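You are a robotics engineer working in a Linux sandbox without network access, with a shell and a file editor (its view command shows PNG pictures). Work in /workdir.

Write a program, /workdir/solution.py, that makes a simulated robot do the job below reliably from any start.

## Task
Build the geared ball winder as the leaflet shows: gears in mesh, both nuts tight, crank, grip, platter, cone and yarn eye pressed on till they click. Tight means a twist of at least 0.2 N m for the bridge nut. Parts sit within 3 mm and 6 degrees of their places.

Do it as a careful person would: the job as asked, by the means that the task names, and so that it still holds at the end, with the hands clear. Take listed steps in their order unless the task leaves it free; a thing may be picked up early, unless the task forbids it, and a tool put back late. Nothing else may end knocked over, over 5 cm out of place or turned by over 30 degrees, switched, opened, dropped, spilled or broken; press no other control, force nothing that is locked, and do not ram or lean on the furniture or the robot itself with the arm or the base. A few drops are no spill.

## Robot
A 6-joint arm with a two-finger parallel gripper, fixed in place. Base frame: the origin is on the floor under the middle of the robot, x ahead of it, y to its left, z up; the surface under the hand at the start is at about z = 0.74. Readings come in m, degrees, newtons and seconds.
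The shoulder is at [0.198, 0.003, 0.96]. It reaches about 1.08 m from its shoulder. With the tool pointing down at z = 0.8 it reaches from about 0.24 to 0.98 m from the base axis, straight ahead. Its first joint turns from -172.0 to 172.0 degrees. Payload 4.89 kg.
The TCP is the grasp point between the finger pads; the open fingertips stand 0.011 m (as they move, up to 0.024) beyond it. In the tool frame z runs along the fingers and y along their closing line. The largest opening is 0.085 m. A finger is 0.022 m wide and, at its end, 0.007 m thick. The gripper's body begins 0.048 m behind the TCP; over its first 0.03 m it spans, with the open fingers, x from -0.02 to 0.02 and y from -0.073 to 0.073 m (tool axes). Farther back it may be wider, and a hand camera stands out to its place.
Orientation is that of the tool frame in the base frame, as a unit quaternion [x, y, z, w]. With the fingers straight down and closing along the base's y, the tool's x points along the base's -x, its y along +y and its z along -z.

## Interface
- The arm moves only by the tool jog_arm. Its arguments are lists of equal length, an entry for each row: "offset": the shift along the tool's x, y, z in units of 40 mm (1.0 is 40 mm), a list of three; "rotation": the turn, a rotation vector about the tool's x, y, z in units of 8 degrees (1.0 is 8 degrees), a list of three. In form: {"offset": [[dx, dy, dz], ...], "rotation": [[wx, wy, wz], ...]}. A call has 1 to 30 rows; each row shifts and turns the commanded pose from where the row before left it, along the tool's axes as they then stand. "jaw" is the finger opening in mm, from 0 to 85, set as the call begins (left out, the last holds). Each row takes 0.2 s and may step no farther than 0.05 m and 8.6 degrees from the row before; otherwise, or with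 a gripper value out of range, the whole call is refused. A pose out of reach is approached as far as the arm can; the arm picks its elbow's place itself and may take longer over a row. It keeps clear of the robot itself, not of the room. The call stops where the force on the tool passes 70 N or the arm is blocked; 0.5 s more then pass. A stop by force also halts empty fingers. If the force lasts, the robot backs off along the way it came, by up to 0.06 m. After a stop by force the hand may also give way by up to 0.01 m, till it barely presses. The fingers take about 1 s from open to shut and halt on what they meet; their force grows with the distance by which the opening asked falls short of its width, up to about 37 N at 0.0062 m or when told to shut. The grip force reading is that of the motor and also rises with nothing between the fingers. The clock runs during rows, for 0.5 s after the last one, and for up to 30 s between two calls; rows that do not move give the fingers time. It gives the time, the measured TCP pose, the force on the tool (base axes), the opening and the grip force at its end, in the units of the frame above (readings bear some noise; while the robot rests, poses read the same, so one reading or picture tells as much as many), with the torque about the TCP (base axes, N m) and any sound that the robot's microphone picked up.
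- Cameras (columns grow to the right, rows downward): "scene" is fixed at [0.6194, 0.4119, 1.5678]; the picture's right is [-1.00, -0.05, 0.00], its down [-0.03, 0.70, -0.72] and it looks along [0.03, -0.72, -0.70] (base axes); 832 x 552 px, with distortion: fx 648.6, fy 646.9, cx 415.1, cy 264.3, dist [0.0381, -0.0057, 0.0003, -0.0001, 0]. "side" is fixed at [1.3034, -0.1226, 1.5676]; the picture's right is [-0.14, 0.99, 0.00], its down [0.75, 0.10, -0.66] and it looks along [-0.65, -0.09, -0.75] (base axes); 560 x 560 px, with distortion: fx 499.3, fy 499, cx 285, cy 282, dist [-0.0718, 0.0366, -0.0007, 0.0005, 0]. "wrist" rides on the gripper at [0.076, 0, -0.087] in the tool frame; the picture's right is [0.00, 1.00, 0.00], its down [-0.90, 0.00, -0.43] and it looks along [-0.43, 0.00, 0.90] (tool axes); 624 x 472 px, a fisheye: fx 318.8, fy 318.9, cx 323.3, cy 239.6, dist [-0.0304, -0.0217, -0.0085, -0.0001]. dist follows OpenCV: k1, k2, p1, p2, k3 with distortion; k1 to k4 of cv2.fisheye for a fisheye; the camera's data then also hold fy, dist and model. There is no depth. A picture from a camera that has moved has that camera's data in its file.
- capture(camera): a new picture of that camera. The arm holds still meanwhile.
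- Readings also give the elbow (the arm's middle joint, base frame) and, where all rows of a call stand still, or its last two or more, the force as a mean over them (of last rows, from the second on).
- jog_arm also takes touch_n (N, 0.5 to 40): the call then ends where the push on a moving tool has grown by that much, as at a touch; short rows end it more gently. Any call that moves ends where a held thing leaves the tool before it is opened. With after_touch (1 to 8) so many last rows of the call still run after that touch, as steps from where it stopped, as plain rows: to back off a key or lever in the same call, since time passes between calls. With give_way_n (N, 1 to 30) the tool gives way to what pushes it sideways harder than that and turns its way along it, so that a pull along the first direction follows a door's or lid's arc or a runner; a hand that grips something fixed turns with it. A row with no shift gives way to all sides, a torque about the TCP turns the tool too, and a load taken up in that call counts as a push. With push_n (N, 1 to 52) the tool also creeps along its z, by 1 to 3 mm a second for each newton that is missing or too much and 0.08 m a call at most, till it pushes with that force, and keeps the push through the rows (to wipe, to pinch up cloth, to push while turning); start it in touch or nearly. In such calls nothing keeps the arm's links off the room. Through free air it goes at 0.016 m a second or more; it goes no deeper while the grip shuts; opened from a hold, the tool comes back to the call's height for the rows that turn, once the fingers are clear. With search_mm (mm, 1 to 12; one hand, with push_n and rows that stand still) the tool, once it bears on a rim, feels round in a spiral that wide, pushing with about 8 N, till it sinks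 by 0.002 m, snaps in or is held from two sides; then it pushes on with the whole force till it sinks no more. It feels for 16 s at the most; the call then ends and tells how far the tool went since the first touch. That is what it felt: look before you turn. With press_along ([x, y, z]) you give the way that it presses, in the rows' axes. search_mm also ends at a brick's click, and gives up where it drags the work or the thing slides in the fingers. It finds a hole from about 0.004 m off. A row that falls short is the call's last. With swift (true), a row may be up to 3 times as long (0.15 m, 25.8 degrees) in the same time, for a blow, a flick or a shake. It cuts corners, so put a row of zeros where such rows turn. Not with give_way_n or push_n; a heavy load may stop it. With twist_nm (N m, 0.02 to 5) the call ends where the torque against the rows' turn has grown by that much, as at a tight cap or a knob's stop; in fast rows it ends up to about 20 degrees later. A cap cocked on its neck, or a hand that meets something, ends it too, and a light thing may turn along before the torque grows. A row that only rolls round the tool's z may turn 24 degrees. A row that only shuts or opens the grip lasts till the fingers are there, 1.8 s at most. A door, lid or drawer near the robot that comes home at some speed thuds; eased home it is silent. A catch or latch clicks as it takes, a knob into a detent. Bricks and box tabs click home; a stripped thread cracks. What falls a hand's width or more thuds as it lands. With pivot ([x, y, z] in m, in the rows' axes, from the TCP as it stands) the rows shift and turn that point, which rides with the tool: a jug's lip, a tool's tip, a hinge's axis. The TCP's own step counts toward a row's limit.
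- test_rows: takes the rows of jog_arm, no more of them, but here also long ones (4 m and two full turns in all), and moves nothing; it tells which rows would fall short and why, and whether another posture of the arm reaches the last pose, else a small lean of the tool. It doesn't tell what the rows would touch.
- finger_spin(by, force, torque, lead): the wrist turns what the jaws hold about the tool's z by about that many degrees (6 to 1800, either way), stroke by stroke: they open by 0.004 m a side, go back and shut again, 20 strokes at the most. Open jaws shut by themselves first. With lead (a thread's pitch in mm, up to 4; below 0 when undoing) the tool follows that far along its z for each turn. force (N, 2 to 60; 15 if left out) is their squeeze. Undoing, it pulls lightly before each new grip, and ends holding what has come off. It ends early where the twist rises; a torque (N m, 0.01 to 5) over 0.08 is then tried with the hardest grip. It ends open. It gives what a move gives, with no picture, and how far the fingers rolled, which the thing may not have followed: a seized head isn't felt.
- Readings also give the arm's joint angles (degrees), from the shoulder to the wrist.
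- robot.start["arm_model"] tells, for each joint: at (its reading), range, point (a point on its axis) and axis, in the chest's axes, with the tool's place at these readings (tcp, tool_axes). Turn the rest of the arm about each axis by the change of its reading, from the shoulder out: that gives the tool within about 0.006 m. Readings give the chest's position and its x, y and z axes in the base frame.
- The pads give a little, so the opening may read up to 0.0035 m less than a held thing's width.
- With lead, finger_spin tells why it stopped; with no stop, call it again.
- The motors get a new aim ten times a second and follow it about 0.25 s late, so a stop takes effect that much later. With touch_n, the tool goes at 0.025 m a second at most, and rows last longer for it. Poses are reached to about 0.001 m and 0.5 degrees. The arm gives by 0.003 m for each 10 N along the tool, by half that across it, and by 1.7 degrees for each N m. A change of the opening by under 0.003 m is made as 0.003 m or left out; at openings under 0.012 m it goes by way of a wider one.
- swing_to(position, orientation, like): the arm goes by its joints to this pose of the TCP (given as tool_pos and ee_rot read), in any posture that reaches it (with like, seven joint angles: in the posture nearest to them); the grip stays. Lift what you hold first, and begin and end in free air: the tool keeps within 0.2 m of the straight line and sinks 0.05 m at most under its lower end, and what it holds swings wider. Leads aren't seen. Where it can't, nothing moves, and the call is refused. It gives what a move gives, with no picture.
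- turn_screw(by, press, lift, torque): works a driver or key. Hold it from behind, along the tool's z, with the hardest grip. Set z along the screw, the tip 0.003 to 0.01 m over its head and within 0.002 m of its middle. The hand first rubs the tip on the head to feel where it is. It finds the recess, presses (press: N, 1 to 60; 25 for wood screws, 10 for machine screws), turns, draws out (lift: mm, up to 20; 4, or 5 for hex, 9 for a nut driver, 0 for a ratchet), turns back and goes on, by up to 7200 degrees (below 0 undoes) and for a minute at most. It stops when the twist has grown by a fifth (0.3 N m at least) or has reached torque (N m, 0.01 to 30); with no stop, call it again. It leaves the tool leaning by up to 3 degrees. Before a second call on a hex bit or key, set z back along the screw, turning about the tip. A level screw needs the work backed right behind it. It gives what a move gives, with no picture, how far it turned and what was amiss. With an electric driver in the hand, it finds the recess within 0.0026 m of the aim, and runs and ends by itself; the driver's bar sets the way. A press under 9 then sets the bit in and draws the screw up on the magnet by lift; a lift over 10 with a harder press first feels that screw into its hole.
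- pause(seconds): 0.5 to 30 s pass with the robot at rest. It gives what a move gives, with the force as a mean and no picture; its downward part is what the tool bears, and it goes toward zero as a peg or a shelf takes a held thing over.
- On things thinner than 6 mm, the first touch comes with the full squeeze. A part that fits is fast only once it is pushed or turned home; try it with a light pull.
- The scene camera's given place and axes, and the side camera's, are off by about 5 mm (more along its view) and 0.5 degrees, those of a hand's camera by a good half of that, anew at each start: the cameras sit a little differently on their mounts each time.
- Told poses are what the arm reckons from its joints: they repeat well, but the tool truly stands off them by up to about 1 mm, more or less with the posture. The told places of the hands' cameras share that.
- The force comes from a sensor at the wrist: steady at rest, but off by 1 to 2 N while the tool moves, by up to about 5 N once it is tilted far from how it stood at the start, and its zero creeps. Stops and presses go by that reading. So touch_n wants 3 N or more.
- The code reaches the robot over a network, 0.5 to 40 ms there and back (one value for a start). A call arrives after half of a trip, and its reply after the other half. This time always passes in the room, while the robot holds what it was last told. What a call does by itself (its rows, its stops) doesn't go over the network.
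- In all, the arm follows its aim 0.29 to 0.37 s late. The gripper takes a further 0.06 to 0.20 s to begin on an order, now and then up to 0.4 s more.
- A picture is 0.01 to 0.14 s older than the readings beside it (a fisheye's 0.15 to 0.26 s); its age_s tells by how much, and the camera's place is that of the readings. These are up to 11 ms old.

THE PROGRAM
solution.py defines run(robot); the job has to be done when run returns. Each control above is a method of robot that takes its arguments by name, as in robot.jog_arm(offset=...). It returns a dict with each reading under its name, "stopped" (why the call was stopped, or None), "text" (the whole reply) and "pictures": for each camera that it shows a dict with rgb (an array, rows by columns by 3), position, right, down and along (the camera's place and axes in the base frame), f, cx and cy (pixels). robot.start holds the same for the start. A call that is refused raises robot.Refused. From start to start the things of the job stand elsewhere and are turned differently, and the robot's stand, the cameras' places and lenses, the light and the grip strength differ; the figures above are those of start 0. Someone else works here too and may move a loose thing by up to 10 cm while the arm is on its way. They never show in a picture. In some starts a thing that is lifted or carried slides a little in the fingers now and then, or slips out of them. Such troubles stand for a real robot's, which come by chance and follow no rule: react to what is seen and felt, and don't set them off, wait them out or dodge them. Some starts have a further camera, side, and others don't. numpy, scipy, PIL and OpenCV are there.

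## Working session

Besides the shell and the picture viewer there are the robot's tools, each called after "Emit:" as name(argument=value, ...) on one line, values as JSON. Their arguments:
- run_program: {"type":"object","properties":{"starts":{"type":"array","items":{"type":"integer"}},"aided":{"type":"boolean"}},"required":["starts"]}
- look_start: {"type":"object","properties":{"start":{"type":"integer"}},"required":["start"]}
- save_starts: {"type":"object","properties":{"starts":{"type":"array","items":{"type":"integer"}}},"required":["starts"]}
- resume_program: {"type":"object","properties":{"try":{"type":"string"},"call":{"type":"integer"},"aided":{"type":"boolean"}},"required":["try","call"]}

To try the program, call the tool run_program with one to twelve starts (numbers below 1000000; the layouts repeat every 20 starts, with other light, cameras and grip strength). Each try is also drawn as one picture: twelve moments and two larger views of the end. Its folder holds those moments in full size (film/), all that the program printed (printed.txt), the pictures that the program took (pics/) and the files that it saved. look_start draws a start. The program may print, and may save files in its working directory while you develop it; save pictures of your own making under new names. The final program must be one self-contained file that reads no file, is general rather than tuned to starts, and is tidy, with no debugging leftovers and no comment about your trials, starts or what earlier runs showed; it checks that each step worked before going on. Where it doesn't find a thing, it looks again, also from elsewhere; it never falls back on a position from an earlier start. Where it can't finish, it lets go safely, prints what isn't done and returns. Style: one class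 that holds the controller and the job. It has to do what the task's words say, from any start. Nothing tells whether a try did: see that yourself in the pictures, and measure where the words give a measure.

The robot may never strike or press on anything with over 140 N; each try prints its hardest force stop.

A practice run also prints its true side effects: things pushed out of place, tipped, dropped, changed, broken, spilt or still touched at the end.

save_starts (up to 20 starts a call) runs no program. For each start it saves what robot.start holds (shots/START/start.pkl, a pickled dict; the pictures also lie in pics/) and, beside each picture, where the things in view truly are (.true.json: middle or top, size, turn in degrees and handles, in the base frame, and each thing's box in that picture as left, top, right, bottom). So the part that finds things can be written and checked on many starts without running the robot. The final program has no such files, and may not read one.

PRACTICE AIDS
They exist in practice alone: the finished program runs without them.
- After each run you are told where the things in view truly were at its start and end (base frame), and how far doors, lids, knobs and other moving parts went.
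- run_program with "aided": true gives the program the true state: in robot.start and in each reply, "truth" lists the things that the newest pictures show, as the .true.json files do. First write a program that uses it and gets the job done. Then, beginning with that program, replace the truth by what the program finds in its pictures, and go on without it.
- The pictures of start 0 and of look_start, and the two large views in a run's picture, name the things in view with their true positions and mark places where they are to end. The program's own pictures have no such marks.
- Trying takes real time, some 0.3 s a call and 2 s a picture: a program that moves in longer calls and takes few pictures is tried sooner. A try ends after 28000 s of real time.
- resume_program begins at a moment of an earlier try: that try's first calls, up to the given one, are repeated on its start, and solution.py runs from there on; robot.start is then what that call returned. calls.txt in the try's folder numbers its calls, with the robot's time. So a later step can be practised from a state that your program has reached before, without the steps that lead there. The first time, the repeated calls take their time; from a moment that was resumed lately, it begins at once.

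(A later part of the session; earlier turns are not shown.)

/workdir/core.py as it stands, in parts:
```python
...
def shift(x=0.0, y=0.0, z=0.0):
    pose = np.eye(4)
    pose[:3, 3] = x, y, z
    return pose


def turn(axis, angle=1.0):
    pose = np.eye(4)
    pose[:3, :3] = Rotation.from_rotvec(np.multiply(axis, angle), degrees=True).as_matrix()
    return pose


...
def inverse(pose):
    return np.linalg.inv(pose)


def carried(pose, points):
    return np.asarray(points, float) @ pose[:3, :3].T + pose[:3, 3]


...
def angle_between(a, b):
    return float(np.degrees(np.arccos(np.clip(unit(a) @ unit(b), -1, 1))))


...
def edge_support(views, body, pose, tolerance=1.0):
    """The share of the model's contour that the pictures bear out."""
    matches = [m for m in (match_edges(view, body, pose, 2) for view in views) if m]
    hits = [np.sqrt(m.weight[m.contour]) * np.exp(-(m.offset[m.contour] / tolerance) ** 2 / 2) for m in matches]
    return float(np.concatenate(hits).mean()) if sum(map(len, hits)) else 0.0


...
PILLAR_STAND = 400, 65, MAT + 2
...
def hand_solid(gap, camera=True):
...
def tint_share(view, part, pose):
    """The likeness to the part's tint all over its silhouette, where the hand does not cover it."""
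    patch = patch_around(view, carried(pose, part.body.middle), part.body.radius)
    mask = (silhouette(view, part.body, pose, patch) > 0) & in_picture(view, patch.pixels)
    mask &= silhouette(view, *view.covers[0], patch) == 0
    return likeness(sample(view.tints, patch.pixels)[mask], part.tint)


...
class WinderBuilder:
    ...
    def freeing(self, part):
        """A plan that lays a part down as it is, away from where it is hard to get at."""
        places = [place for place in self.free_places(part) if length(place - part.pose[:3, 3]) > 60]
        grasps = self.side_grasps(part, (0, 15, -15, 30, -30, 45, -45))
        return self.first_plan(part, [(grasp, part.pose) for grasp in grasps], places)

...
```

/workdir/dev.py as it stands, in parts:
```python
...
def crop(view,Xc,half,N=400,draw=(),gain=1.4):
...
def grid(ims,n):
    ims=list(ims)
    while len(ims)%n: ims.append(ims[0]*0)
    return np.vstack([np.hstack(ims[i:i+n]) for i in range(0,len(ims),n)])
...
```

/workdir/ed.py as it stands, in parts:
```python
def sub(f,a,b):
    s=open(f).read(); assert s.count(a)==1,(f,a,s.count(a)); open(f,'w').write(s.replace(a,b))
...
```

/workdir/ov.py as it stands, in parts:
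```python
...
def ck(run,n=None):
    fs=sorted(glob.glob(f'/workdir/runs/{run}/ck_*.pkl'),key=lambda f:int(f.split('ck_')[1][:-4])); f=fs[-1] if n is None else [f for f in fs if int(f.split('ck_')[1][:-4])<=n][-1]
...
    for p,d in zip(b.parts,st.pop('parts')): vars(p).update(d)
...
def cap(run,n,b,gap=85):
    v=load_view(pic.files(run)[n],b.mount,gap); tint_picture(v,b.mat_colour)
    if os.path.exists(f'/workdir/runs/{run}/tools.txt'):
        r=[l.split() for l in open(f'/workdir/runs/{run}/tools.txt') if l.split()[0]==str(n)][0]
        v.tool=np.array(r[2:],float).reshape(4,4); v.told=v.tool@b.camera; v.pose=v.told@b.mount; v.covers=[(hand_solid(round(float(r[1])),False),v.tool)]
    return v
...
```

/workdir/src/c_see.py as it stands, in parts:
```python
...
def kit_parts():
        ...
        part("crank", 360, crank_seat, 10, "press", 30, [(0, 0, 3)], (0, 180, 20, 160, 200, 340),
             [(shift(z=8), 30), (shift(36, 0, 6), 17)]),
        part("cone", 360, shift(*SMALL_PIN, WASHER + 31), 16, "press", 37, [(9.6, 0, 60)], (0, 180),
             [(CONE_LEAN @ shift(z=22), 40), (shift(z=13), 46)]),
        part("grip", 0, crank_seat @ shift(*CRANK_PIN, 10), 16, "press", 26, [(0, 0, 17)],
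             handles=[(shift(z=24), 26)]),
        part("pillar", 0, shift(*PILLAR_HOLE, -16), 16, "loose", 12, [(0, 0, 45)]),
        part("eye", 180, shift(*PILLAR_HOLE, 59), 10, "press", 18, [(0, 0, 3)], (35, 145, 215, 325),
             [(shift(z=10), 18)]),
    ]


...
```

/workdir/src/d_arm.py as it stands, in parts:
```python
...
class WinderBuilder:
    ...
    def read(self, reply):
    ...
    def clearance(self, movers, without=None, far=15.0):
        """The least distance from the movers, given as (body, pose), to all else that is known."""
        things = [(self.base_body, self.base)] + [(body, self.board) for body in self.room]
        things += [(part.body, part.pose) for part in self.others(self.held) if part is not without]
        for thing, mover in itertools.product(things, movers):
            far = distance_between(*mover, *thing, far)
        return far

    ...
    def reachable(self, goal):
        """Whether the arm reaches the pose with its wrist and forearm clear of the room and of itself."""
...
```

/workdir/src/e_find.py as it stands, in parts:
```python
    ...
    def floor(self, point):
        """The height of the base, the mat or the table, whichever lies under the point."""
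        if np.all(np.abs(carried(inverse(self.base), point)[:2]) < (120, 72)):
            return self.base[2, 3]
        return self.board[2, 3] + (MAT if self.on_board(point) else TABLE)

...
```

```bash
cd /workdir && cat src/f_grasp.py src/g_place.py src/h_turn.py src/i_job.py src/z_run.py
```

```text
    # ------------------------------------------------------------ taking parts

    def room_for_hand(self, part, pose, grasp):
        """The widest opening, with some to spare, at which the hand fits about the part at this pose, or 0."""
        tool = pose @ grasp.tool
        for spare in 16, 11, 7:
            opening = min(85, grasp.width + spare)
            hands = (hand_solid(opening), shift(z=3) @ tool), (hand_solid(grasp.width), shift(z=2) @ tool)
            if self.clearance(hands, part, 4.0) > 3:
                return opening if self.reachable(tool) and self.reachable(tool @ shift(z=-45)) else 0
        return 0

    def opening_for(self, part, grasp):
        """The opening with which to try this grasp on the part where it lies; 0 if one like it has just failed."""
        steps = [difference(part.pose @ grasp.tool, tool) for tool in self.in_vain]
        if any(length(step[:3]) < 8 and length(step[3:]) < 14 for step in steps):
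            return 0
        return self.room_for_hand(part, part.pose, grasp)

    @staticmethod
    def handy(tool):
        """How far the wrist stands from the middle of its range at this pose."""
        return abs(wrapped(heading(tool[:3, 0]) - heading(-tool[:3, 3])))

    def handiest_seat(self, part, grasp):
        """Of the turns of the part's seat that come to the same, the handiest with room for the hand, or None."""
        seat = self.seat_of(part)
        turns = [seat @ turn(Z, angle) for angle in np.arange(0, 360, part.period or 15)]
        turns.sort(key=lambda pose: self.handy(pose @ grasp.tool))
        return next((pose for pose in turns if self.room_for_hand(part, pose, grasp)), None)

    def top_grasp(self, part):
        """A grasp of the upright part with room where it stands and at its seat, and its opening; or None."""
        for lean, tips in itertools.product((0,) if part.joint == "thread" else (0, 15, -15, 30, -30), part.tips):
            tips = tips + 11 * np.sin(np.radians(abs(lean))) * Z * (part.name != "bridge")
            grasps = [Record(tool=frame(tips, -Z, level(angle)) @ turn(Y, lean) @ shift(z=-tip_reach(part.width)),
                             width=part.width) for angle in part.headings]
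            options = []
            for grasp in sorted(grasps, key=lambda grasp: self.handy(part.pose @ grasp.tool)):
                opening = self.opening_for(part, grasp)
                if opening and self.handiest_seat(part, grasp) is not None:
                    options.append((grasp, opening))
                    if opening > part.width + 12:
                        break
            if options:
                return max(options, key=itemgetter(1))
        return None

    def close_on(self, part, grasp, opening):
        """Checks that the part is still there, and closes the fingers on it."""
        back = shift(z=-38)
        part.doubtful = True
        self.in_vain.append(part.pose @ grasp.tool)
        self.travel(part.pose @ grasp.tool @ back, jaw=opening)
        view = self.among_placed(self.look())
        lean = 1.5 * (angle_between(part.pose[:3, 2], Z) > 1)
        pose = fit_pose([view], part.body, part.pose, (2, 2, 0.3, lean, lean, 4), reaches=(8, 6, 4, 3, 2, 2))
        if edge_support([view], part.body, pose) < SEEN - 0.1 or length(difference(part.pose, pose)[:3]) > 8:
            raise RuntimeError(f"the {part.name} is not where it was")
        part.pose = pose
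        goal = pose @ grasp.tool
        self.move(goal @ back)
        if self.move(goal, 4, touch_n=7) and length(difference(self.tool, goal)[:3]) > 2.5:
            self.move(goal @ back)
            raise RuntimeError(f"the fingers met something on their way to the {part.name}")
        self.wait(7, jaw=0)
        if not grasp.width - 5 < self.gap < grasp.width + 4:
            self.set_jaw(opening)
            self.move(goal @ back)
            raise RuntimeError(f"the {part.name} was not caught well")
        in_hand = inverse(self.tool) @ pose
        in_hand[1, 3] = inverse(grasp.tool)[1, 3]
        self.held, self.grasp = part, Record(tool=inverse(in_hand), width=grasp.width)

    def take(self, part, grasp, opening):
        """Picks the part up and lifts it clear."""
        self.close_on(part, grasp, opening)
        start = self.aim
        lifts = [shift(z=height) @ start for height in (20, 30, 45, 60)]
        lift = next((up for up in lifts if self.clearance(self.movers(up)[1:], far=6.0) > 5), lifts[-1])
        if self.move(lift, 5, touch_n=8) and self.holding():
            self.move(start, 5, touch_n=8)
            self.let_go()
            raise RuntimeError(f"the {part.name} does not come away")
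        self.in_vain.clear()
        self.check_hand(self.look())

    def holding(self):
        return self.held is not None and self.gap > self.grasp.width - 6

    def check_grip(self):
        if not self.holding():
            raise RuntimeError(f"the {self.held.name} slipped out of the fingers")

    def check_hand(self, view):
        """Renews how the held part sits in the fingers, and raises if it has left them."""
        self.check_grip()
        body, pads = self.held.body, self.tool @ shift(z=tip_reach(self.gap) - 8)
        pose = fit_pose([view], body, self.held_pose(), (1, 0.3, 0.3, 0.5, 1, 2), pads)
        self.grasp.tool = inverse(pose) @ self.tool
        view.covers.append((body, pose))

    def let_go(self):
        part = self.held
        part.pose, self.held = self.held_pose(), None
        self.set_jaw(self.room_for_hand(part, part.pose, self.grasp) or self.grasp.width + 7)
        self.move(self.aim @ shift(z=-40), 10)

    # ------------------------------------------------------------ putting parts on the winder

    def guides(self, part):
        """The fitted parts on whose exact pose the part's seat depends."""
        names = {"small gear": ["large gear"], "middle gear": ["large gear", "small gear"], "grip": ["crank"],
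                 "eye": ["pillar"]}
        return [self.named[name] for name in names.get(part.name, [])]

    def seat_of(self, part):
        """Where the part is to end, as the base and the parts on it stand now."""
        seat, guides = self.base @ part.seat, self.guides(part)
        if part.name.endswith("gear") and guides:
            teeth = [wrapped(heading((inverse(self.base @ gear.seat) @ gear.pose)[:3, 0]) / gear.period, 1.0)
                     for gear in guides]
            ahead = teeth[0] + np.mean(wrapped(np.subtract(teeth, teeth[0]), 1.0))
            return seat @ turn(Z, ahead * part.period * (1 if part.name == "small gear" else -1))
        for guide in guides:
            standing = frame(guide.pose[:3, 3], guide.pose[:3, 2], (guide.pose if guide.period else seat)[:3, 0])
            seat[:2, 3] = (standing @ inverse(guide.seat) @ part.seat)[:2, 3]
        return seat

    def among_placed(self, view, but=None):
        """The view, with all that is on the winder noted as things that can hide others."""
        covers = [(part.body, part.pose) for part in self.parts if part.placed and part is not but]
        return Record(**{**vars(view), "covers": view.covers + covers})

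    def align(self, view):
        """Fits the base anew to this view; if it is not there, looks for it from above and raises."""
        view = self.among_placed(view)
        base = fit_pose([view], self.base_body, self.base, (1, 1, 0.1, 0, 0, 0.2), reaches=(5, 3, 2, 2))
        if edge_support([view], self.base_body, base) < SEEN - 0.15:
            self.sight_base()
            raise RuntimeError("the winder's base was not where it had been")
        self.move_base(base)

    def hover(self):
        """Brings the held part over its seat, and lines it up by a picture that shows both. Returns the seat."""
        part = self.held
        for attempt in range(4):
            seat = self.handiest_seat(part, self.grasp)
            if seat is None:
                raise RuntimeError(f"there is no room for the hand at the place of the {part.name}")
            goal = shift(z=part.lead + 5) @ seat @ self.grasp.tool
            error = difference(self.tool, goal)
            if attempt and length(error[:3]) < 2 and length(error[3:]) < 3:
                self.move(goal)
                return seat
            self.travel(goal)
            view = self.look()
            self.check_hand(view)
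            self.align(view)
            for guide in self.guides(part):
                spread = (0.2, 0.2, 0.1, 0, 0, 2) if guide.period else (0.2, 0.2, 0.1, 0.4, 0.4, 0)
                guide.pose = fit_pose([self.among_placed(view, guide)], guide.body, guide.pose, spread, guide.pose)
        raise RuntimeError(f"the {part.name} could not be lined up with its place")

    def over(self, seat):
        """How high the held part stands over the seat."""
        return self.held_pose()[2, 3] - seat[2, 3]

    def push(self, force, rows=7, **options):
        """Presses straight down with this force."""
        self.wait(rows, push_n=force, press_along=(-self.aim[2, :3]).tolist(), **options)

    def lower(self, seat):
        """Lowers the held part till it touches. Tells whether it went as far as it goes without force."""
        self.move(shift(z=-self.over(seat) - 2) @ self.aim, 2.5, touch_n=6)
        self.check_grip()
        return self.over(seat) < SLACK[self.held.joint]

    def insert(self, seat):
        """Slides the held part down to its seat, feeling for the hole at a rim and for the gaps between teeth."""
        part = self.held
        for twist in 3, -6, 9, -12, 16:
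            if self.lower(seat):
                return
            if part.name == "middle gear" and 8 < self.over(seat) < 15:
                pose = self.held_pose()
                raised = shift(z=2) @ self.tool
                self.jog([raised, pose @ turn(Z, twist) @ inverse(pose) @ raised])
            elif abs(twist) < 9:
                self.push(9, search_mm=3)
                self.move(self.tool)
        if self.over(seat) > part.lead - 5:
            raise RuntimeError(f"the {part.name} did not go onto its place")

    def press_till_click(self, part, forces):
        """Presses down harder and harder till the part clicks, or till the tool has sunk more than the part can."""
        clicks, top = self.clicks, self.tool[2, 3]
        for force in forces:
            self.push(force)
            if self.clicks > clicks or top - self.tool[2, 3] > 4.5:
                break
        self.move(self.tool)
        part.fast = self.clicks > clicks

    def press_from_above(self, part):
        """Presses a part home that sits on its place, with the tips of the shut fingers."""
        top = carried(part.pose, (0, 0, part.body.corners[:, 2].max()))
        poses = [frame(top + (tip_reach(0) + 8) * Z, -Z, level(angle)) for angle in range(0, 360, 30)]
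        poses = [pose for pose in poses if self.reachable(pose)
                 and self.clearance([(hand_solid(0), shift(z=-14) @ pose)], part) > 3]
        if not poses:
            raise RuntimeError(f"there is no room to press on the {part.name}")
        above = min(poses, key=self.handy)
        self.travel(shift(z=25) @ above)
        self.set_jaw(0)
        self.move(above)
        if self.move(shift(z=-18) @ above, 2, touch_n=5):
            self.press_till_click(part, (15, 25, 34, 42))
        self.move(shift(z=25) @ above)
        self.set_jaw(part.width + 16)

    def screw_down(self, seat):
        """Spins the held nut down its stud till it is tight."""
        nut = self.held
        self.push(5, 4)
        while not nut.fast and self.over(seat) > -2:
            turns = np.clip(self.over(seat) + 2.5, 1, 5)
            self.call(self.robot.finger_spin, by=round(360 * turns), force=20, torque=0.35, lead=1.0)
            self.lose_aim()
            nut.fast = "torque asked" in str(self.reply["stopped"])
            if self.reply["stopped"]:
                break

    def on_seat(self, part, slack):
        """Whether the part is noted as sitting on its seat, at most the slack over it."""
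        seat = self.seat_of(part)
        step = difference(seat, part.pose)
        turned = angle_between(part.pose[:3, 2], Z) if part.joint == "thread" else turned_from(part, part.pose, seat)
        return length(step[:2]) < 2.5 and step[2] < slack and turned < 5

    def check_seat(self, part):
        """Renews from a picture how a part sits that has been let go at its place."""
        view = self.look()
        self.align(view)
        view = self.among_placed(view)
        seat = self.seat_of(part)
        resting = frame(seat[:3, 3], Z, part.pose[:3, 0])
        guesses = [shift(z=height) @ resting for height in np.arange(0, part.lead + 2, 4)]
        poses = [fit_pose([view], part.body, guess, (0.3, 0.3, 2, 0.7, 0.7, 5), guess) for guess in guesses]
        supports = [edge_support([view], part.body, pose) for pose in poses]
        best = 0 if supports[0] > max(supports) - 0.1 else np.argmax(supports)
        part.pose, part.doubtful = poses[best], supports[best] < SEEN - 0.1

    # ------------------------------------------------------------ standing toppled parts up

    def clutter(self, tool, width):
        """The share of the hand's lower end that no close view shows to be free, with bare mat or table behind it."""
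        points = carried(tool, hand_solid(min(85, width + 11)).points)
        points = points[points[:, 2] < self.floor(tool[:3, 3]) + 50]
        shown, free = np.zeros((2, len(points)), bool)
        for view in self.close_ups if len(points) else ():
            pixels = project(view, points)
            inside = in_picture(view, pixels)
            shown |= inside
            free |= inside & (likeness(sample(view.tints, pixels[None])[0], TINTS["mat or table"]) > 0.1)
        return np.sum(shown & ~free) / (len(points) + 10)

    def side_grasps(self, part, leans):
        """Grasps across the handles of a part that lean toward its top end, each with a cost; the cheapest first."""
        into, grasps = inverse(part.pose), []
        for (handle, width), lean in itertools.product(part.handles, leans):
            handle = part.pose @ handle
            floor = self.floor(handle[:3, 3]) + 1.3
            ways = [0] if abs(handle[2, 2]) < 0.97 else range(0, 360, 30)
            for way, offset in itertools.product(ways, np.arange(-7.5, 7.6, 1.5)):
                way += heading(handle[:3, 2] if len(ways) == 1 else handle[:3, 0])
                middle = frame(handle[:3, 3], -Z, level(way)) @ turn(Y, -lean) @ shift(offset)
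                deepest = min(10.0, (middle[2, 3] - 11 * abs(middle[2, 0]) - floor) / -middle[2, 2])
                for depth in np.arange(deepest, 1.5, -2.5):
                    met, centre, hold = pinch(part.body, into @ middle @ shift(z=depth))
                    if width - 4 < met < width + 0.8 and hold > 2.4:
                        for side in 0, 180:
                            tool = middle @ shift(0, centre, depth - tip_reach(met)) @ turn(Z, side)
                            cost = 40 / min(hold, 8) + 0.3 * abs(offset) + 0.15 * abs(lean - leans[0])
                            cost += 6 * max(0, -tool[2, 0]) + 40 * self.clutter(tool, round(met))
                            grasps.append(Record(tool=into @ tool, width=round(met), cost=cost))
        return sorted((grasp for grasp in grasps if distance_between(
            hand_solid(grasp.width + 4), grasp.tool, part.body, np.eye(4), 1.0) > 0), key=lambda grasp: grasp.cost)

    def free_places(self, part):
        """Places on the mat that are well clear of other things, the nearest first."""
        places = carried(self.board, [(x, y, MAT) for x in range(-280, 321, 40) for y in (-160, -120, -60, 0)])
        for body, pose in [(self.base_body, self.base)] + [(other.body, other.pose) for other in self.others(part)]:
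            places = places[piece_distances(body, carried(inverse(pose), places)).min(axis=1) > part.body.radius + 30]
        return sorted(places, key=lambda place: length(place - part.pose[:3, 3]))

    def setting_down(self, part, grasp, rest, places):
        """A pose on one of the places, turned as the rest, in which the part can be let go from this grasp."""
        rest = shift(*-carried(rest, part.body.middle) * (1, 1, 0) - lowest(part.body, rest) * Z) @ rest
        for place in places[:8]:
            poses = [shift(*place) @ turn(Z, angle) @ rest for angle in range(0, 360, 30)]
            for pose in sorted(poses, key=lambda pose: self.handy(pose @ grasp.tool))[:7]:
                if self.room_for_hand(part, pose, grasp) > grasp.width + 12:
                    return pose
        return None

    def first_plan(self, part, options, places):
        """The first of these (grasp, rest)s that can be carried out, as a grasp, its opening and a pose to end in."""
        for grasp, rest in options:
            if lowest(hand_solid(grasp.width), rest @ grasp.tool) > lowest(part.body, rest) + 1.25:
                opening = self.opening_for(part, grasp)
                goal = self.setting_down(part, grasp, rest, places) if opening else None
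                if goal is not None:
                    return grasp, opening, goal
        return None

    def righting(self, part):
        """A plan that brings a toppled part upright, or so nearly that it drops upright; a quarter turn if overturned."""
        tilt, options = angle_between(part.pose[:3, 2], Z), []
        for grasp in self.side_grasps(part, (45, 50, 40, 55, 35, 60, 30, 20)):
            tool = part.pose @ grasp.tool
            axis = grasp.tool[:3, 1] * np.sign(tool[:3, 1] @ np.cross(tool[:3, 2], Z))
            for share in 0, 0.2, 0.4, 0.55, 0.66:
                rest = turn(axis, share * part.tipping) if tilt < 135 else part.pose @ turn(axis, 90 + 30 * share - tilt)
                options.append((grasp.cost + 15 * share, grasp, rest))
        return self.first_plan(part, [option[1:] for option in sorted(options, key=first_of)], self.free_places(part))

    def freeing(self, part):
        """A plan that lays a part down as it is, away from where it is hard to get at."""
        places = [place for place in self.free_places(part) if length(place - part.pose[:3, 3]) > 60]
        grasps = self.side_grasps(part, (0, 15, -15, 30, -30, 45, -45))
        return self.first_plan(part, [(grasp, part.pose) for grasp in grasps], places)

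    def set_down(self, goal):
        """Sets the held part down on the mat in the given pose."""
        self.travel(shift(z=12) @ goal @ self.grasp.tool)
        self.check_hand(self.look())
        self.move(shift(z=6) @ goal @ self.grasp.tool)
        self.move(shift(z=-9) @ self.aim, 1.5, touch_n=3)
        self.let_go()

    def put_aside(self):
        """Sets the held part down on a free place of the mat as it is, or else on whatever is under it."""
        part = self.held
        part.pose = self.held_pose()
        goal = self.setting_down(part, self.grasp, part.pose, self.free_places(part))
        if goal is not None:
            self.set_down(goal)
        else:
            self.move(shift(z=self.board[2, 3] + TABLE - lowest(part.body, part.pose)) @ self.aim, 5, touch_n=4)
            self.let_go()

    # ------------------------------------------------------------ the job

    def pick_up(self, part):
        """Takes an upright part from above; stands a toppled one up, or moves one that is hard to get at."""
        upright = angle_between(part.pose[:3, 2], Z) < 25
        plan = self.top_grasp(part) if upright else None
        if plan:
            self.take(part, *plan)
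            return
        if not upright and self.on_board(carried(part.pose, part.body.middle)):
            plan = self.righting(part)
        plan = plan or self.freeing(part) or (not upright and self.righting(part))
        if not plan:
            part.doubtful = True
            self.in_vain.clear()
            raise RuntimeError(f"there is no room to take the {part.name}")
        self.take(part, *plan[:2])
        if part.tipping > 12 or self.handiest_seat(part, self.grasp) is None:
            self.set_down(plan[2])

    def put_on(self, part):
        """Puts the held part on its seat, makes it fast and lets it go."""
        seat = self.hover()
        self.insert(seat)
        if part.joint == "press":
            self.press_till_click(part, (12, 19, 25, 31, 38))
        elif part.joint == "thread":
            self.screw_down(seat)
        self.let_go()
        self.check_seat(part)

    def make_fast(self, part):
        """Presses or screws home a part that sits loose on its seat."""
        if part.joint == "press":
            self.press_from_above(part)
        else:
            plan = self.top_grasp(part)
            if not plan:
                raise RuntimeError(f"there is no room to turn the {part.name}")
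            self.close_on(part, *plan)
            self.screw_down(self.seat_of(part))
            self.let_go()
        self.check_seat(part)

    def recover(self):
        """After a setback: notes where a lost part fell, and raises the hand clear."""
        self.wait(2)
        if self.held and not self.holding():
            part, pose, self.held = self.held, self.held_pose(), None
            part.pose = shift(z=self.floor(pose[:3, 3]) - lowest(part.body, pose)) @ pose
            part.toppled = part.doubtful = True
        rises = [shift(z=height) @ self.aim for height in range(0, 100, 10)]
        self.move(next((up for up in rises if self.clearance(self.movers(up)) > 12), rises[-1]), 10)

    def fit_part(self, part):
        """Works on one part till it is seen to sit on its seat and is fast there."""
        trouble, misses = "it would not stay on its place", 0
        for _ in range(24):
            try:
                if self.held and misses > 1:
                    misses = 0
                    self.put_aside()
                elif self.held:
                    misses += 1
                    self.put_on(part)
                elif part.pose is None or part.doubtful or part.toppled:
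                    self.locate(part)
                    part.doubtful = part.toppled = False
                elif part.fast and self.on_seat(part, SLACK["loose" if part.joint == "loose" else "press"] + 0.5):
                    part.placed = True
                    return
                elif self.on_seat(part, SLACK[part.joint]):
                    self.make_fast(part)
                else:
                    part.fast, misses = part.joint == "loose", 0
                    self.pick_up(part)
            except RuntimeError as setback:
                trouble = setback
                self.recover()
        raise RuntimeError(f"the {part.name} is not fitted: {trouble}")

    def withdraw(self):
        """Lets go of whatever is held, and lifts the open hand well clear."""
        for _ in range(3):
            try:
                self.recover()
                if self.held:
                    self.put_aside()
                self.move(shift(z=max(0, self.board[2, 3] + 200 - self.aim[2, 3])) @ self.aim, jaw=85)
                return
            except RuntimeError as setback:
                print(f"The hand is not clear yet: {setback}.")

    def build(self):
        try:
            self.calibrate()
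            self.survey()
            for part in self.parts:
                self.fit_part(part)
            print("The winder is built.")
        except (RuntimeError, LookupError) as trouble:
            print(f"Stopped, as {trouble}. Not fitted: {', '.join(p.name for p in self.parts if not p.placed)}.")
        self.withdraw()


def run(robot):
    WinderBuilder(robot).build()
```

```bash
cd /workdir && cat d16.py t_dev.py x4.py ev.sh s.sh ov.py build.sh; ls runs | tail -30
```

```text
exec(open('/workdir/ov.py').read())
run='022_start18'; b=ck(run); p=b.named['eye']; cs=caps_before(run,'< confirm',2,True); V=[cap(run,n,b) for n in cs]; b.close_ups=V
p.toppled=True; s,p.pose=b.spot(p,V,carried(b.base,(454,14,-20)),(60,60))[0]; print(s,(inverse(b.base)@p.pose).round(2))
cv2.imwrite('v/a.png',grid([crop(v,carried(p.pose,p.body.middle),45,400,[(p.body,p.pose),(b.room[0],b.board)]) for v in V],2))
G=b.side_grasps(p,(0,15,-15,30,-30,45,-45)); print(len(G))
for g in G[:12]:
    t=p.pose@g.tool; print(g.width,round(g.cost,1),round(angle_between(t[:3,2],-Z)),[round(b.clearance([(hand_solid(g.width+s),shift(z=z)@t)],p,9),1) for s,z in((7,3),(0,2))],b.reachable(t))

import pickle,time,traceback,json,os,functools
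np.set_printoptions(precision=2,suppress=True,linewidth=200)
LOG=open('log.txt','w',buffering=1)
def log(*a): print(*a,file=LOG)
NAMES={'gear bridge':'bridge','bridge spacer':'spacer','bridge nut':'nut','guide pillar':'pillar','winder crank':'crank','crank grip':'grip','cone platter':'platter','winding cone':'cone','yarn eye':'eye'}
TESTS_UNCOUNTED=0; TOOLS=open('tools.txt','w',buffering=1)
class Proxy:
    def __init__(s,r): s.r=r; s.start=r.start; s.Refused=r.Refused; s.n=0; s.b=None; s.truth={}; s.verbose=False
    def __getattr__(s,k):
        def f(**a):
            t0=time.time(); o=getattr(s.r,k)(**a); s.n+=1
            if 'truth' in o: s.truth=o['truth']
            if k=='test_rows':
                s.n-=TESTS_UNCOUNTED
                if 'would fall short' in o: log('  test:',o['would fall short'][:90])
                return o
            if k=='capture': log(f'  #{s.n} capture'); print(s.n,s.b.gap,*s.b.tool.ravel().round(6),file=TOOLS); return o
            opts={x:(np.round(y,2).tolist() if isinstance(y,list) else y) for x,y in a.items() if x not in('offset','rotation')}
            p=np.multiply(o['tool_pos'],1000)
            if s.b is not None and s.b.base is not None: p=carried(inverse(s.b.base),p)
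            extra={x:y for x,y in o.items() if not x.startswith('stopped') and x not in('stopped','text','clock','tool_pos','ee_rot','contact_force','torque','finger_gap','finger_force','joint angles','elbow','chest position','chest axes','pictures','truth','mean force',"joints allow a turn about the tool's z of")}
            log(f"  #{s.n} t{o['clock']:.0f} {k[:6]}{len(a.get('offset',[]))} {opts or ''} p{p.round(1)} F{np.round(o.get('mean force',o['contact_force']),1)} g{o['finger_gap']*1000:.1f}",(o['stopped'] or '')[:150].replace('the force on the tool changed by as much as was asked; the commanded pose now lies on the row','TOUCH'),extra or '',f'{time.time()-t0:.0f}s' if time.time()-t0>3 else '')
            return o
        return f
def rel(b,pose):
    q=inverse(b.base)@pose; return f'{q[:3,3].round(2)} tilt{angle_between(q[:3,2],Z):.1f} yaw{heading(q[:3,0]):.1f}'
def true_of(b,part,pose=None):
    pose=part.pose if pose is None else pose
    ts=[t for t in b.robot.truth if NAMES.get(t['name'],t['name'])==part.name and 'centre' in t]
    if not ts or pose is None: return ''
    c=carried(pose,part.body.middle); t=min(ts,key=lambda t:length(np.multiply(t['centre'],1000)-c))
    return f"TRUE-belief {(np.multiply(t['centre'],1000)-c).round(1)} tilt{t.get('tilt')} yaw{wrapped(t.get('yaw',0)+135):.0f} z{t.get('foot_top_z')}"
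_agree=agreement
def traced(name,after=None):
    f=getattr(WinderBuilder,name)
    @functools.wraps(f)
    def g(self,*a,**k):
        t=time.time(); log(f'> {name}',*[x.name for x in a if isinstance(x,Record) and hasattr(x,'name')])
        try: r=f(self,*a,**k)
        except Exception as e: log(f'< {name} RAISED {e!r}',SUP) if not hasattr(e,'told') else 0; e.told=1; SUP.clear(); raise
        log(f'< {name} {time.time()-t:.0f}s',after(self,r,*a) if after else '',f'sup {" ".join(SUP)}' if SUP else ''); SUP.clear(); return r
    setattr(WinderBuilder,name,g)
def hand_note(b,r,view):
    p=b.held; v=Record(**{**vars(view),'covers':view.covers[:1]}); q=inverse(b.grasp.tool)
    return f'in_hand {q[:3,3].round(2)} axis{q[:3,2].round(3)} x{heading(q[:3,0]):.1f} sup {_es([v],p.body,b.tool@q):.2f} {true_of(b,p,b.tool@q)}'
TRACE=dict(calibrate=lambda b,r:f'{b.base[:3,3]} {heading(b.base[:3,0]):.2f} {difference(np.eye(4),b.mount)}',
 survey=lambda b,r:''.join(f'\n   {p.name} '+(rel(b,p.pose)+' '+true_of(b,p) if p.pose is not None else 'NONE') for p in b.parts),
 spot=lambda b,r,p,*a:' '.join(f'{x[0]:.2f}' for x in r[:4])+' '+(rel(b,r[0][1]) if r else ''),
 confirm=lambda b,r,p,g:f'{r} {agreement(b.close_ups,p,p.pose) if r else 0:.2f} {rel(b,p.pose)} {true_of(b,p)}',
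 find_leaflet=lambda b,r:(f'{b.room[-1].corners.min(0)} {b.room[-1].corners.max(0)} best {max(SUP,default=0)}',SUP.clear())[0],locate=None,take=None,check_hand=hand_note,align=lambda b,r,v:f'{b.base[:3,3]} {heading(b.base[:3,0]):.2f}',hover=None,let_go=None,top_grasp=lambda b,r,*a:r and r[1],
 insert=lambda b,r,seat,*a:f'over {b.over(seat):.1f} {rel(b,b.held_pose())}',press_till_click=lambda b,r,p,f:f'{p.fast}',press_from_above=None,put_aside=None,
 check_seat=lambda b,r,p,*a:f'doubt {p.doubtful} off {difference(b.seat_of(p),p.pose)[:3].round(1)} turned {turned_from(p,p.pose,b.seat_of(p)):.1f} {rel(b,p.pose)} {true_of(b,p)}',recover=None,close_on=None,
 fit_part=lambda b,r,p:save(b,p.name) or '',
 righting=lambda b,r,p:r and f'{r[1]} leans {angle_between((p.pose@r[0].tool)[:3,2],-Z):.0f} {angle_between((r[2]@r[0].tool)[:3,2],-Z):.0f} cost {r[0].cost:.1f} {rel(b,r[2])}',freeing=lambda b,r,p:r and f'w{r[0].width} o{r[1]} lean {angle_between((p.pose@r[0].tool)[:3,2],-Z):.0f} cost {r[0].cost:.1f} {rel(b,r[2])}')
for k,v in TRACE.items(): traced(k,v)
_jog=WinderBuilder.jog; AIM=open('aim.txt','w',buffering=1)
def jog(self,poses,**o):
    a,k=self.aim,self.aim_readings; r=_jog(self,poses,**o)
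    if not r and 'push_n' not in o: print(self.robot.n,k,round(length((poses[-1]-a)[:3,3]),1),*self.tool[:3,3].round(0),*(self.tool-poses[-1])[:3,3].round(2),*(self.aim-poses[-1])[:3,3].round(2),round(length(self.force),1),round(length(difference(self.tool,poses[-1])[3:]),2),file=AIM)
    return r
WinderBuilder.jog=jog
_es=edge_support; SUP=[]
def edge_support(*a,**k):
    import sys
    r=_es(*a,**k); c=sys._getframe(1).f_code.co_name
    if c not in('agreement','<lambda>'): SUP.append(f'{r:.2f}')
    return r
def save(b,tag):
    st={k:v for k,v in vars(b).items() if k not in('robot','reply','base_body','named','close_ups')}
    st['parts']=[{k:v for k,v in vars(p).items() if k in('pose','placed','toppled','doubtful','fast')} for p in b.parts]; st['held']=None if b.held is None else [p is b.held for p in b.parts].index(True)
    pickle.dump(st,open(f'ck_{b.robot.n}.pkl','wb')); log(f'== checkpoint {b.robot.n} {tag}')
def builder(robot):
    px=Proxy(robot)
    if robot.start.get('clock',0)>0:
        cfg=open('/workdir/resume.txt').read().split(); st=pickle.load(open(f'/workdir/runs/{cfg[0]}/ck_{cfg[1]}.pkl','rb'))
        s0=pickle.load(open('/workdir/shots/0/start.pkl','rb')); px.start=s0; b=WinderBuilder(px); px.n=int(cfg[-1])
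        parts,held=st.pop('parts'),st.pop('held'); vars(b).update(st)
        for p,d in zip(b.parts,parts): vars(p).update(d)
        b.held=None if held is None else b.parts[held]; px.b=b; b.read(robot.start)
        if len(cfg)>2: b.lose_aim()
        return b,True
    b=WinderBuilder(px); px.b=b; return b,False
def run(robot):
    b,resumed=builder(robot)
    try:
        if not resumed:
            b.calibrate(); b.survey(); save(b,'survey')
        for p in b.parts:
            if not p.placed: b.fit_part(p)
        print('built')
    except Exception: log(traceback.format_exc()); print(traceback.format_exc()[-100:])
    b.withdraw()
#!/bin/bash
# unusual events of runs
for r in "$@"; do echo "=== $r"; grep -e RAISED -e search_mm -e 'left the tool' -e press_from -e put_aside -e freeing -e 'doubt True' -e 'click [0-9]*s False' -e heard -e Traceback runs/$r/log.txt | grep -v "'heard': 'snap'" | sed "s/'press_along': [^]]*]//" | cut -c1-${W:-190} | head -${N:-12}; done
s () 
{ 
    ./lg.sh $1 ${4:-165} | awk -v a=$2 -v b=$3 '/^  #/{n=substr($1,2)+0} n>=a&&n<=b' | sed "s/'press_along': [^]]*]//; s/TRUE-belief/T-b/; s/jog_ar/j/; s/ z\[0.*\]//"
}
"""ov.py run ck part x y z tilt? : overlay helper"""
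exec(open('/workdir/dev.py').read())
def ck(run,n=None):
    fs=sorted(glob.glob(f'/workdir/runs/{run}/ck_*.pkl'),key=lambda f:int(f.split('ck_')[1][:-4])); f=fs[-1] if n is None else [f for f in fs if int(f.split('ck_')[1][:-4])<=n][-1]
    st=pickle.load(open(f,'rb')); b=WinderBuilder(Record(start=pickle.load(open('/workdir/shots/0/start.pkl','rb')),test_rows=lambda **k:{}))
    for p,d in zip(b.parts,st.pop('parts')): vars(p).update(d)
    st.pop('held'); st.pop('in_hand',0); vars(b).update(st); return b
def cap(run,n,b,gap=85):
    v=load_view(pic.files(run)[n],b.mount,gap); tint_picture(v,b.mat_colour)
    if os.path.exists(f'/workdir/runs/{run}/tools.txt'):
        r=[l.split() for l in open(f'/workdir/runs/{run}/tools.txt') if l.split()[0]==str(n)][0]
        v.tool=np.array(r[2:],float).reshape(4,4); v.told=v.tool@b.camera; v.pose=v.told@b.mount; v.covers=[(hand_solid(round(float(r[1])),False),v.tool)]
    return v
def caps_before(run,text,k=2,last=True):
    L=open(f'/workdir/runs/{run}/log.txt').read(); i=L.rindex(text) if last else L.index(text)
    return [int(x) for x in re.findall(r'#(\d+) capture',L[:i])][-k:]
#!/bin/bash
# build.sh [experiment file] : concatenates src/*.py (+ t_dev.py + experiment) into solution.py
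cd /workdir; cat src/[a-y]_*.py > core.py
if [ -n "$1" ]; then cat core.py t_dev.py $1 > solution.py; else cat core.py src/z_run.py > solution.py; fi
python3 -c "import ast;ast.parse(open('/workdir/solution.py').read())"
015_start1
016_start1
017_start1
017_start2
017_start4
017_start6
018_start0
018_start10
018_start11
018_start3
018_start5
018_start8
019_start3
020_start10
020_start14
020_start3
020_start5
021_start19
021_start5
021_start7
021_start9
022_start12
022_start13
022_start15
022_start16
022_start17
022_start18
022_start20
022_start28
023_start20
```

```bash
cd /workdir && export OMP_NUM_THREADS=1 && python3 - <<'E'
exec(open('/workdir/ed.py').read())
sub('src/c_see.py',"[(shift(z=10), 18)]),","[(shift(z=10), 18), (shift(z=17) @ turn(X, 90), 34)]),")
sub('src/e_find.py','''        """The height of the base, the mat or the table, whichever lies under the point."""
''','''        """The height of the base, the pillar's stand, the mat or the table, whichever lies under the point."""
        if np.all(np.abs(carried(inverse(self.board), point) - PILLAR_STAND)[:2] < 8):
            return self.board[2, 3] + PILLAR_STAND[2]
''')
E
cat ed.py; ./build.sh x4.py; sed -i 's/^cv2.imwrite.*$//' d16.py; cat >> d16.py <<'E'
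r=b.freeing(p); print(r and (r[0].width,r[1],r[0].cost,(inverse(b.base)@p.pose@r[0].tool).round(1)))
E
python3 d16.py; ls runs/023_start20; grep -n "pillar" runs/022_start17/log.txt | cut -c1-200 | head -20
```

```text
def sub(f,a,b):
    s=open(f).read(); assert s.count(a)==1,(f,a,s.count(a)); open(f,'w').write(s.replace(a,b))
def between(f,a,b,new):
    s=open(f).read(); i=s.index(a); j=s.index(b,i) if b else len(s); open(f,'w').write(s[:i]+new+s[j:])
0.8375278095770319 [[ -0.98   0.21   0.06 454.43]
 [  0.1    0.18   0.98  14.2 ]
 [  0.19   0.96  -0.2  -17.5 ]
 [  0.     0.     0.     1.  ]]
268
19 5.0 0 [np.float64(-3.3), np.float64(-2.8)] True
19 5.0 0 [np.float64(-3.3), np.float64(-2.8)] True
18 5.4 0 [np.float64(-3.4), np.float64(-2.4)] True
18 5.4 0 [np.float64(-3.4), np.float64(-2.4)] True
18 5.4 0 [np.float64(-0.9), np.float64(-2.2)] True
18 5.4 0 [np.float64(-0.9), np.float64(-2.2)] True
19 5.8 0 [np.float64(-0.8), np.float64(-2.2)] True
19 5.8 0 [np.float64(-0.8), np.float64(-2.2)] True
18 5.9 0 [np.float64(-3.4), np.float64(-2.5)] True
18 5.9 0 [np.float64(-3.4), np.float64(-2.5)] True
18 5.9 0 [np.float64(-0.9), np.float64(-2.2)] True
18 5.9 0 [np.float64(-0.9), np.float64(-2.2)] True
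None
aim.txt
calls.txt
film
film.png
log.txt
pics
printed.txt
solution.py
106:   pillar [400.  65. -19.] tilt0.0 yaw-0.0 TRUE-belief [ 1.2 -1.1  0.2] tilt0 yaw0 z[0.75, 0.835]
792:> fit_part pillar
793:> locate pillar
794:> confirm pillar
801:> spot pillar
805:> top_grasp pillar
807:> take pillar
808:> close_on pillar
817:< close_on RAISED RuntimeError('the pillar was not caught well') ['0.52']
822:> locate pillar
823:> confirm pillar
830:> spot pillar
834:> top_grasp pillar
836:> take pillar
837:> close_on pillar
841:< close_on RAISED RuntimeError('the pillar is not where it was') ['0.27']
846:> locate pillar
847:> confirm pillar
854:> spot pillar
858:> top_grasp pillar
```

```bash
cd /workdir && export OMP_NUM_THREADS=1 && cat >> d16.py <<'E'
G=[g for g in G if g.width>25]; print(len(G))
for g in G[:12]:
    t=p.pose@g.tool; print(g.width,round(g.cost,1),round(angle_between(t[:3,2],-Z)),(inverse(b.base)@t)[:3,3].round(1),[float(round(b.clearance([(hand_solid(g.width+s),shift(z=z)@t)],p,9),1)) for s,z in((7,3),(0,2))],b.reachable(t))
E
python3 d16.py | tail -14; sed -n 792,875p runs/022_start17/log.txt | cut -c1-220
```

```text
None
88
33 6.7 0 [455.5  28.5  -4.2] [-2.9, -3.3] True
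33 6.7 0 [455.5  28.5  -4.2] [-2.9, -3.3] False
33 6.8 0 [456.6  29.5  -4.2] [-2.9, -3.3] True
33 6.8 0 [456.6  29.5  -4.2] [-2.9, -3.3] False
33 7.6 0 [454.3  27.5  -4.2] [-2.9, -3.3] True
33 7.6 0 [454.3  27.5  -4.2] [-2.9, -3.3] False
33 8.9 0 [456.6  29.5  -1.7] [-0.4, -2.2] True
33 8.9 0 [456.6  29.5  -1.7] [-0.4, -2.2] False
33 9.4 0 [455.5  28.5  -1.7] [-0.4, -2.2] True
33 9.4 0 [455.5  28.5  -1.7] [-0.4, -2.2] False
33 9.5 0 [457.7  30.5  -4.2] [-2.9, -3.3] True
33 9.5 0 [457.7  30.5  -4.2] [-2.9, -3.3] False
> fit_part pillar
> locate pillar
> confirm pillar
  #406 t872 jog_ar16 {'jaw': 85} p[414.   69.5 124.2] F[ 0.8 -0.2 -0.2] g85.3   
  #407 t872 jog_ar1  p[413.8  69.4 124.3] F[ 0.7  0.  -0.2] g85.3   
  #408 capture
  #409 t876 jog_ar13 {'jaw': 85} p[392.6  77.7 123.9] F[-0.2 -0.8  0.4] g85.3   
  #410 t876 jog_ar1  p[392.6  77.6 124. ] F[-0.  -0.7  0.4] g85.3   
  #411 capture
> spot pillar
< spot 5s 0.56 0.36 0.29 0.28 [507.   180.61 -29.9 ] tilt12.1 yaw136.1 
< confirm 12s True 0.36 [507.   180.61 -29.9 ] tilt12.1 yaw136.1 TRUE-belief [ -3.8 147.   12.2] tilt0 yaw0 z[0.75, 0.835] 
< locate 12s  
> top_grasp pillar
< top_grasp 0s 28 
> take pillar
> close_on pillar
  #412 t883 jog_ar8 {'jaw': 28} p[492.  164.1  76. ] F[ 0.2 -0.2  0. ] g28.1   
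  #413 t884 jog_ar1  p[491.9 163.9  75.7] F[ 0.2 -0.2 -0.1] g28.1   
  #414 capture
  #415 t885 jog_ar1  p[493.3 165.1  76.2] F[0.6 0.  0.4] g28.1   
  #416 t887 jog_ar10 {'touch_n': 7} p[498.  171.4  38.5] F[ 0.6 -0.1  0.2] g28.1   
  #417 t890 jog_ar7 {'jaw': 0} p[497.9 171.4  38.5] F[ 0.5 -0.1  0.3] g0.0   4s
  #418 t892 jog_ar4 {'jaw': 28.0} p[498.  171.4  38.5] F[ 0.5 -0.   0.3] g28.1   
  #419 t893 jog_ar1  p[493.7 165.   76.3] F[0.2 0.2 0.1] g28.1   
< close_on RAISED RuntimeError('the pillar was not caught well') ['0.52']
> recover
  #420 t894 jog_ar2  p[493.8 165.1  76. ] F[0.2 0.2 0.1] g28.1   
  #421 t895 jog_ar3  p[493.8 164.8  95.5] F[ 0.3 -0.3  0.5] g28.1   
< recover 1s  
> locate pillar
> confirm pillar
  #422 t898 jog_ar12 {'jaw': 85} p[514.9 181.2 112.9] F[ 0.6 -0.4  0. ] g85.3   
  #423 t899 jog_ar1  p[514.7 181.2 112.9] F[ 0.5 -0.2  0.2] g85.3   
  #424 capture
  #425 t902 jog_ar13 {'jaw': 85} p[494.8 189.  112.6] F[ 0.2 -0.6  0.1] g85.3   
  #426 t903 jog_ar1  p[494.8 189.  112.7] F[ 0.1 -0.6  0.1] g85.3   
  #427 capture
> spot pillar
< spot 8s 0.56 0.55 0.54 0.42 [389.44  61.59 -21.87] tilt11.0 yaw135.9 
< confirm 13s True 0.56 [389.44  61.59 -21.87] tilt11.0 yaw135.9 TRUE-belief [-1.7 -3.5  4. ] tilt0 yaw0 z[0.75, 0.835] 
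< locate 13s  
> top_grasp pillar
< top_grasp 0s 28 
> take pillar
> close_on pillar
  #428 t912 jog_ar8 {'jaw': 28} p[406.8  72.   83.5] F[ 0.4 -0.6  0. ] g27.7   
  #429 t913 jog_ar1  p[407.   72.2  83.8] F[ 0.6 -0.6 -0.1] g27.7   
  #430 capture
< close_on RAISED RuntimeError('the pillar is not where it was') ['0.27']
> recover
  #431 t914 jog_ar2  p[407.   72.2  83.8] F[ 0.6 -0.6 -0.1] g27.7   
  #432 t915 jog_ar2  p[406.9  72.2 103.9] F[ 0.1 -0.3  0.1] g27.7   
< recover 1s  
> locate pillar
> confirm pillar
  #433 t918 jog_ar10 {'jaw': 85} p[409.5  73.2 120.4] F[ 0.4 -0.3 -0.3] g85.3   
  #434 t918 jog_ar1  p[409.4  73.2 120.4] F[ 0.6 -0.3 -0.1] g85.3   
  #435 capture
  #436 t922 jog_ar13 {'jaw': 85} p[388.7  78.8 120.6] F[ 0.7 -0.8 -0.3] g85.3   
  #437 t923 jog_ar1  p[388.7  78.7 120.5] F[ 0.7 -0.7 -0.3] g85.3   
  #438 capture
> spot pillar
< spot 5s 0.54 0.54 0.53 0.28 [400.23  66.79 -20.88] tilt0.0 yaw133.8 
< confirm 10s True 0.54 [400.23  66.79 -20.88] tilt0.0 yaw133.8 TRUE-belief [ 0.3 -0.2  2.2] tilt0 yaw0 z[0.75, 0.835] 
< locate 10s  
> top_grasp pillar
< top_grasp 0s 28 
> take pillar
> close_on pillar
  #439 t930 jog_ar6 {'jaw': 28} p[400.   67.1  86.3] F[ 0.6 -0.1  0. ] g28.4   
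  #440 t930 jog_ar1  p[400.   66.9  86.1] F[ 0.7 -0.3  0.6] g28.4   
  #441 capture
  #442 t931 jog_ar1  p[400.4  67.8  87.4] F[ 0.6 -0.3  0. ] g28.4   
  #443 t934 jog_ar10 {'touch_n': 7} p[400.4  67.5  49. ] F[-0.2 -1.   0.3] g28.4   
  #444 t936 jog_ar7 {'jaw': 0} p[400.4  67.6  49. ] F[ 0.1 -0.8  0.5] g11.9   
< close_on 7s  sup 0.55
  #445 t938 jog_ar6 {'touch_n': 8} p[400.5  67.7  78.8] F[ 0.3 -0.1 -1. ] g11.9   
  #446 t939 jog_ar1  p[400.5  67.7  78.6] F[ 0.3 -0.1 -1. ] g11.9   
  #447 capture
> check_hand
< check_hand 0s in_hand [ 0.05 -0.04 69.84] axis[-0.01 -0.   -1.  ] x134.9 sup 0.69 TRUE-belief [-0.1  0.9  2.5] tilt0 yaw0 z[0.78, 0.865] 
< take 9s  
> hover
```

```bash
cd /workdir && export OMP_NUM_THREADS=1 && cat > d17.py <<'E'
exec(open('/workdir/ov.py').read())
run='022_start17'; b=ck(run,405); p=b.named['pillar']; V=[cap(run,n,b) for n in (408,411,441)]
pose=b.board@shift(400.4,67,-19)
cv2.imwrite('v/a.png',grid([crop(v,carried(pose,p.body.middle),70,400,[]) for v in V]+[crop(v,carried(pose,p.body.middle),70,400,[(p.body,pose),(b.room[2],b.board)]) for v in V],3))
for v in V: print(edge_support([v],p.body,pose), tint_share(v,p,pose).mean())
E
python3 d17.py; grep -h "confirm.*" runs/02[012]*/log.txt | grep "0.75, 0.835" | cut -c1-150
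```

```text
0.47857807675527314 0.7446756
0.4667044501525384 0.7638059
0.3756557526646425 0.6848236
< confirm 12s True 0.58 [400.25  65.63 -19.38] tilt0.0 yaw2.3 TRUE-belief [-1.4 -0.4  0.5] tilt0 yaw0 z[0.75, 0.835] 
< confirm 16s True 0.59 [400.2   65.25 -20.9 ] tilt0.0 yaw2.4 TRUE-belief [-0.3  0.9  1.6] tilt0 yaw0 z[0.75, 0.835] 
< confirm 10s True 0.62 [400.36  62.87 -19.36] tilt0.0 yaw-2.8 TRUE-belief [0.5 1.2 0.8] tilt0 yaw0 z[0.75, 0.835] 
< confirm 9s True 0.58 [400.56  65.74 -20.93] tilt0.0 yaw-1.2 TRUE-belief [-0.4 -0.8  1.9] tilt0 yaw0 z[0.75, 0.835] 
< confirm 21s True 0.53 [401.07  62.11 -21.01] tilt0.0 yaw0.5 TRUE-belief [-1.6  0.1  1.8] tilt0 yaw0 z[0.75, 0.835] 
< confirm 10s True 0.60 [400.51  64.28 -20.98] tilt0.0 yaw132.4 TRUE-belief [-0.8  0.1  1.7] tilt0 yaw0 z[0.75, 0.835] 
< confirm 10s True 0.64 [400.35  63.31 -20.89] tilt0.0 yaw-0.3 TRUE-belief [-1.  -0.9  2. ] tilt0 yaw0 z[0.75, 0.835] 
< confirm 8s True 0.57 [400.09  65.07 -21.08] tilt0.0 yaw1.7 TRUE-belief [-1.8 -0.9  2.3] tilt0 yaw0 z[0.75, 0.835] 
< confirm 24s True 0.61 [400.2   65.92 -20.91] tilt0.0 yaw-1.6 TRUE-belief [-0.3 -0.8  1.7] tilt0 yaw0 z[0.75, 0.835] 
< confirm 14s True 0.62 [400.31  63.31 -19.13] tilt0.0 yaw137.8 TRUE-belief [ 1.2 -0.5 -0.7] tilt0 yaw0 z[0.75, 0.835] 
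< confirm 9s True 0.56 [402.35  56.47 -20.97] tilt0.0 yaw-1.2 TRUE-belief [-0.8  0.4  2.1] tilt0 yaw0 z[0.75, 0.835] 
< confirm 12s True 0.36 [507.   180.61 -29.9 ] tilt12.1 yaw136.1 TRUE-belief [ -3.8 147.   12.2] tilt0 yaw0 z[0.75, 0.835] 
< confirm 13s True 0.56 [389.44  61.59 -21.87] tilt11.0 yaw135.9 TRUE-belief [-1.7 -3.5  4. ] tilt0 yaw0 z[0.75, 0.835] 
< confirm 10s True 0.54 [400.23  66.79 -20.88] tilt0.0 yaw133.8 TRUE-belief [ 0.3 -0.2  2.2] tilt0 yaw0 z[0.75, 0.835] 
< confirm 29s True 0.65 [399.55  63.83 -21.12] tilt0.0 yaw-1.1 TRUE-belief [ 0.6 -0.5  2.6] tilt0 yaw0 z[0.75, 0.835] 
< confirm 10s True 0.62 [399.95  67.4  -20.9 ] tilt0.0 yaw-0.3 TRUE-belief [-0.7 -1.6  1.9] tilt0 yaw0 z[0.75, 0.835] 
< confirm 11s True 0.62 [400.14  65.15 -19.25] tilt0.0 yaw139.9 TRUE-belief [ 0.3  0.2 -0.1] tilt0 yaw0 z[0.75, 0.835] 
```

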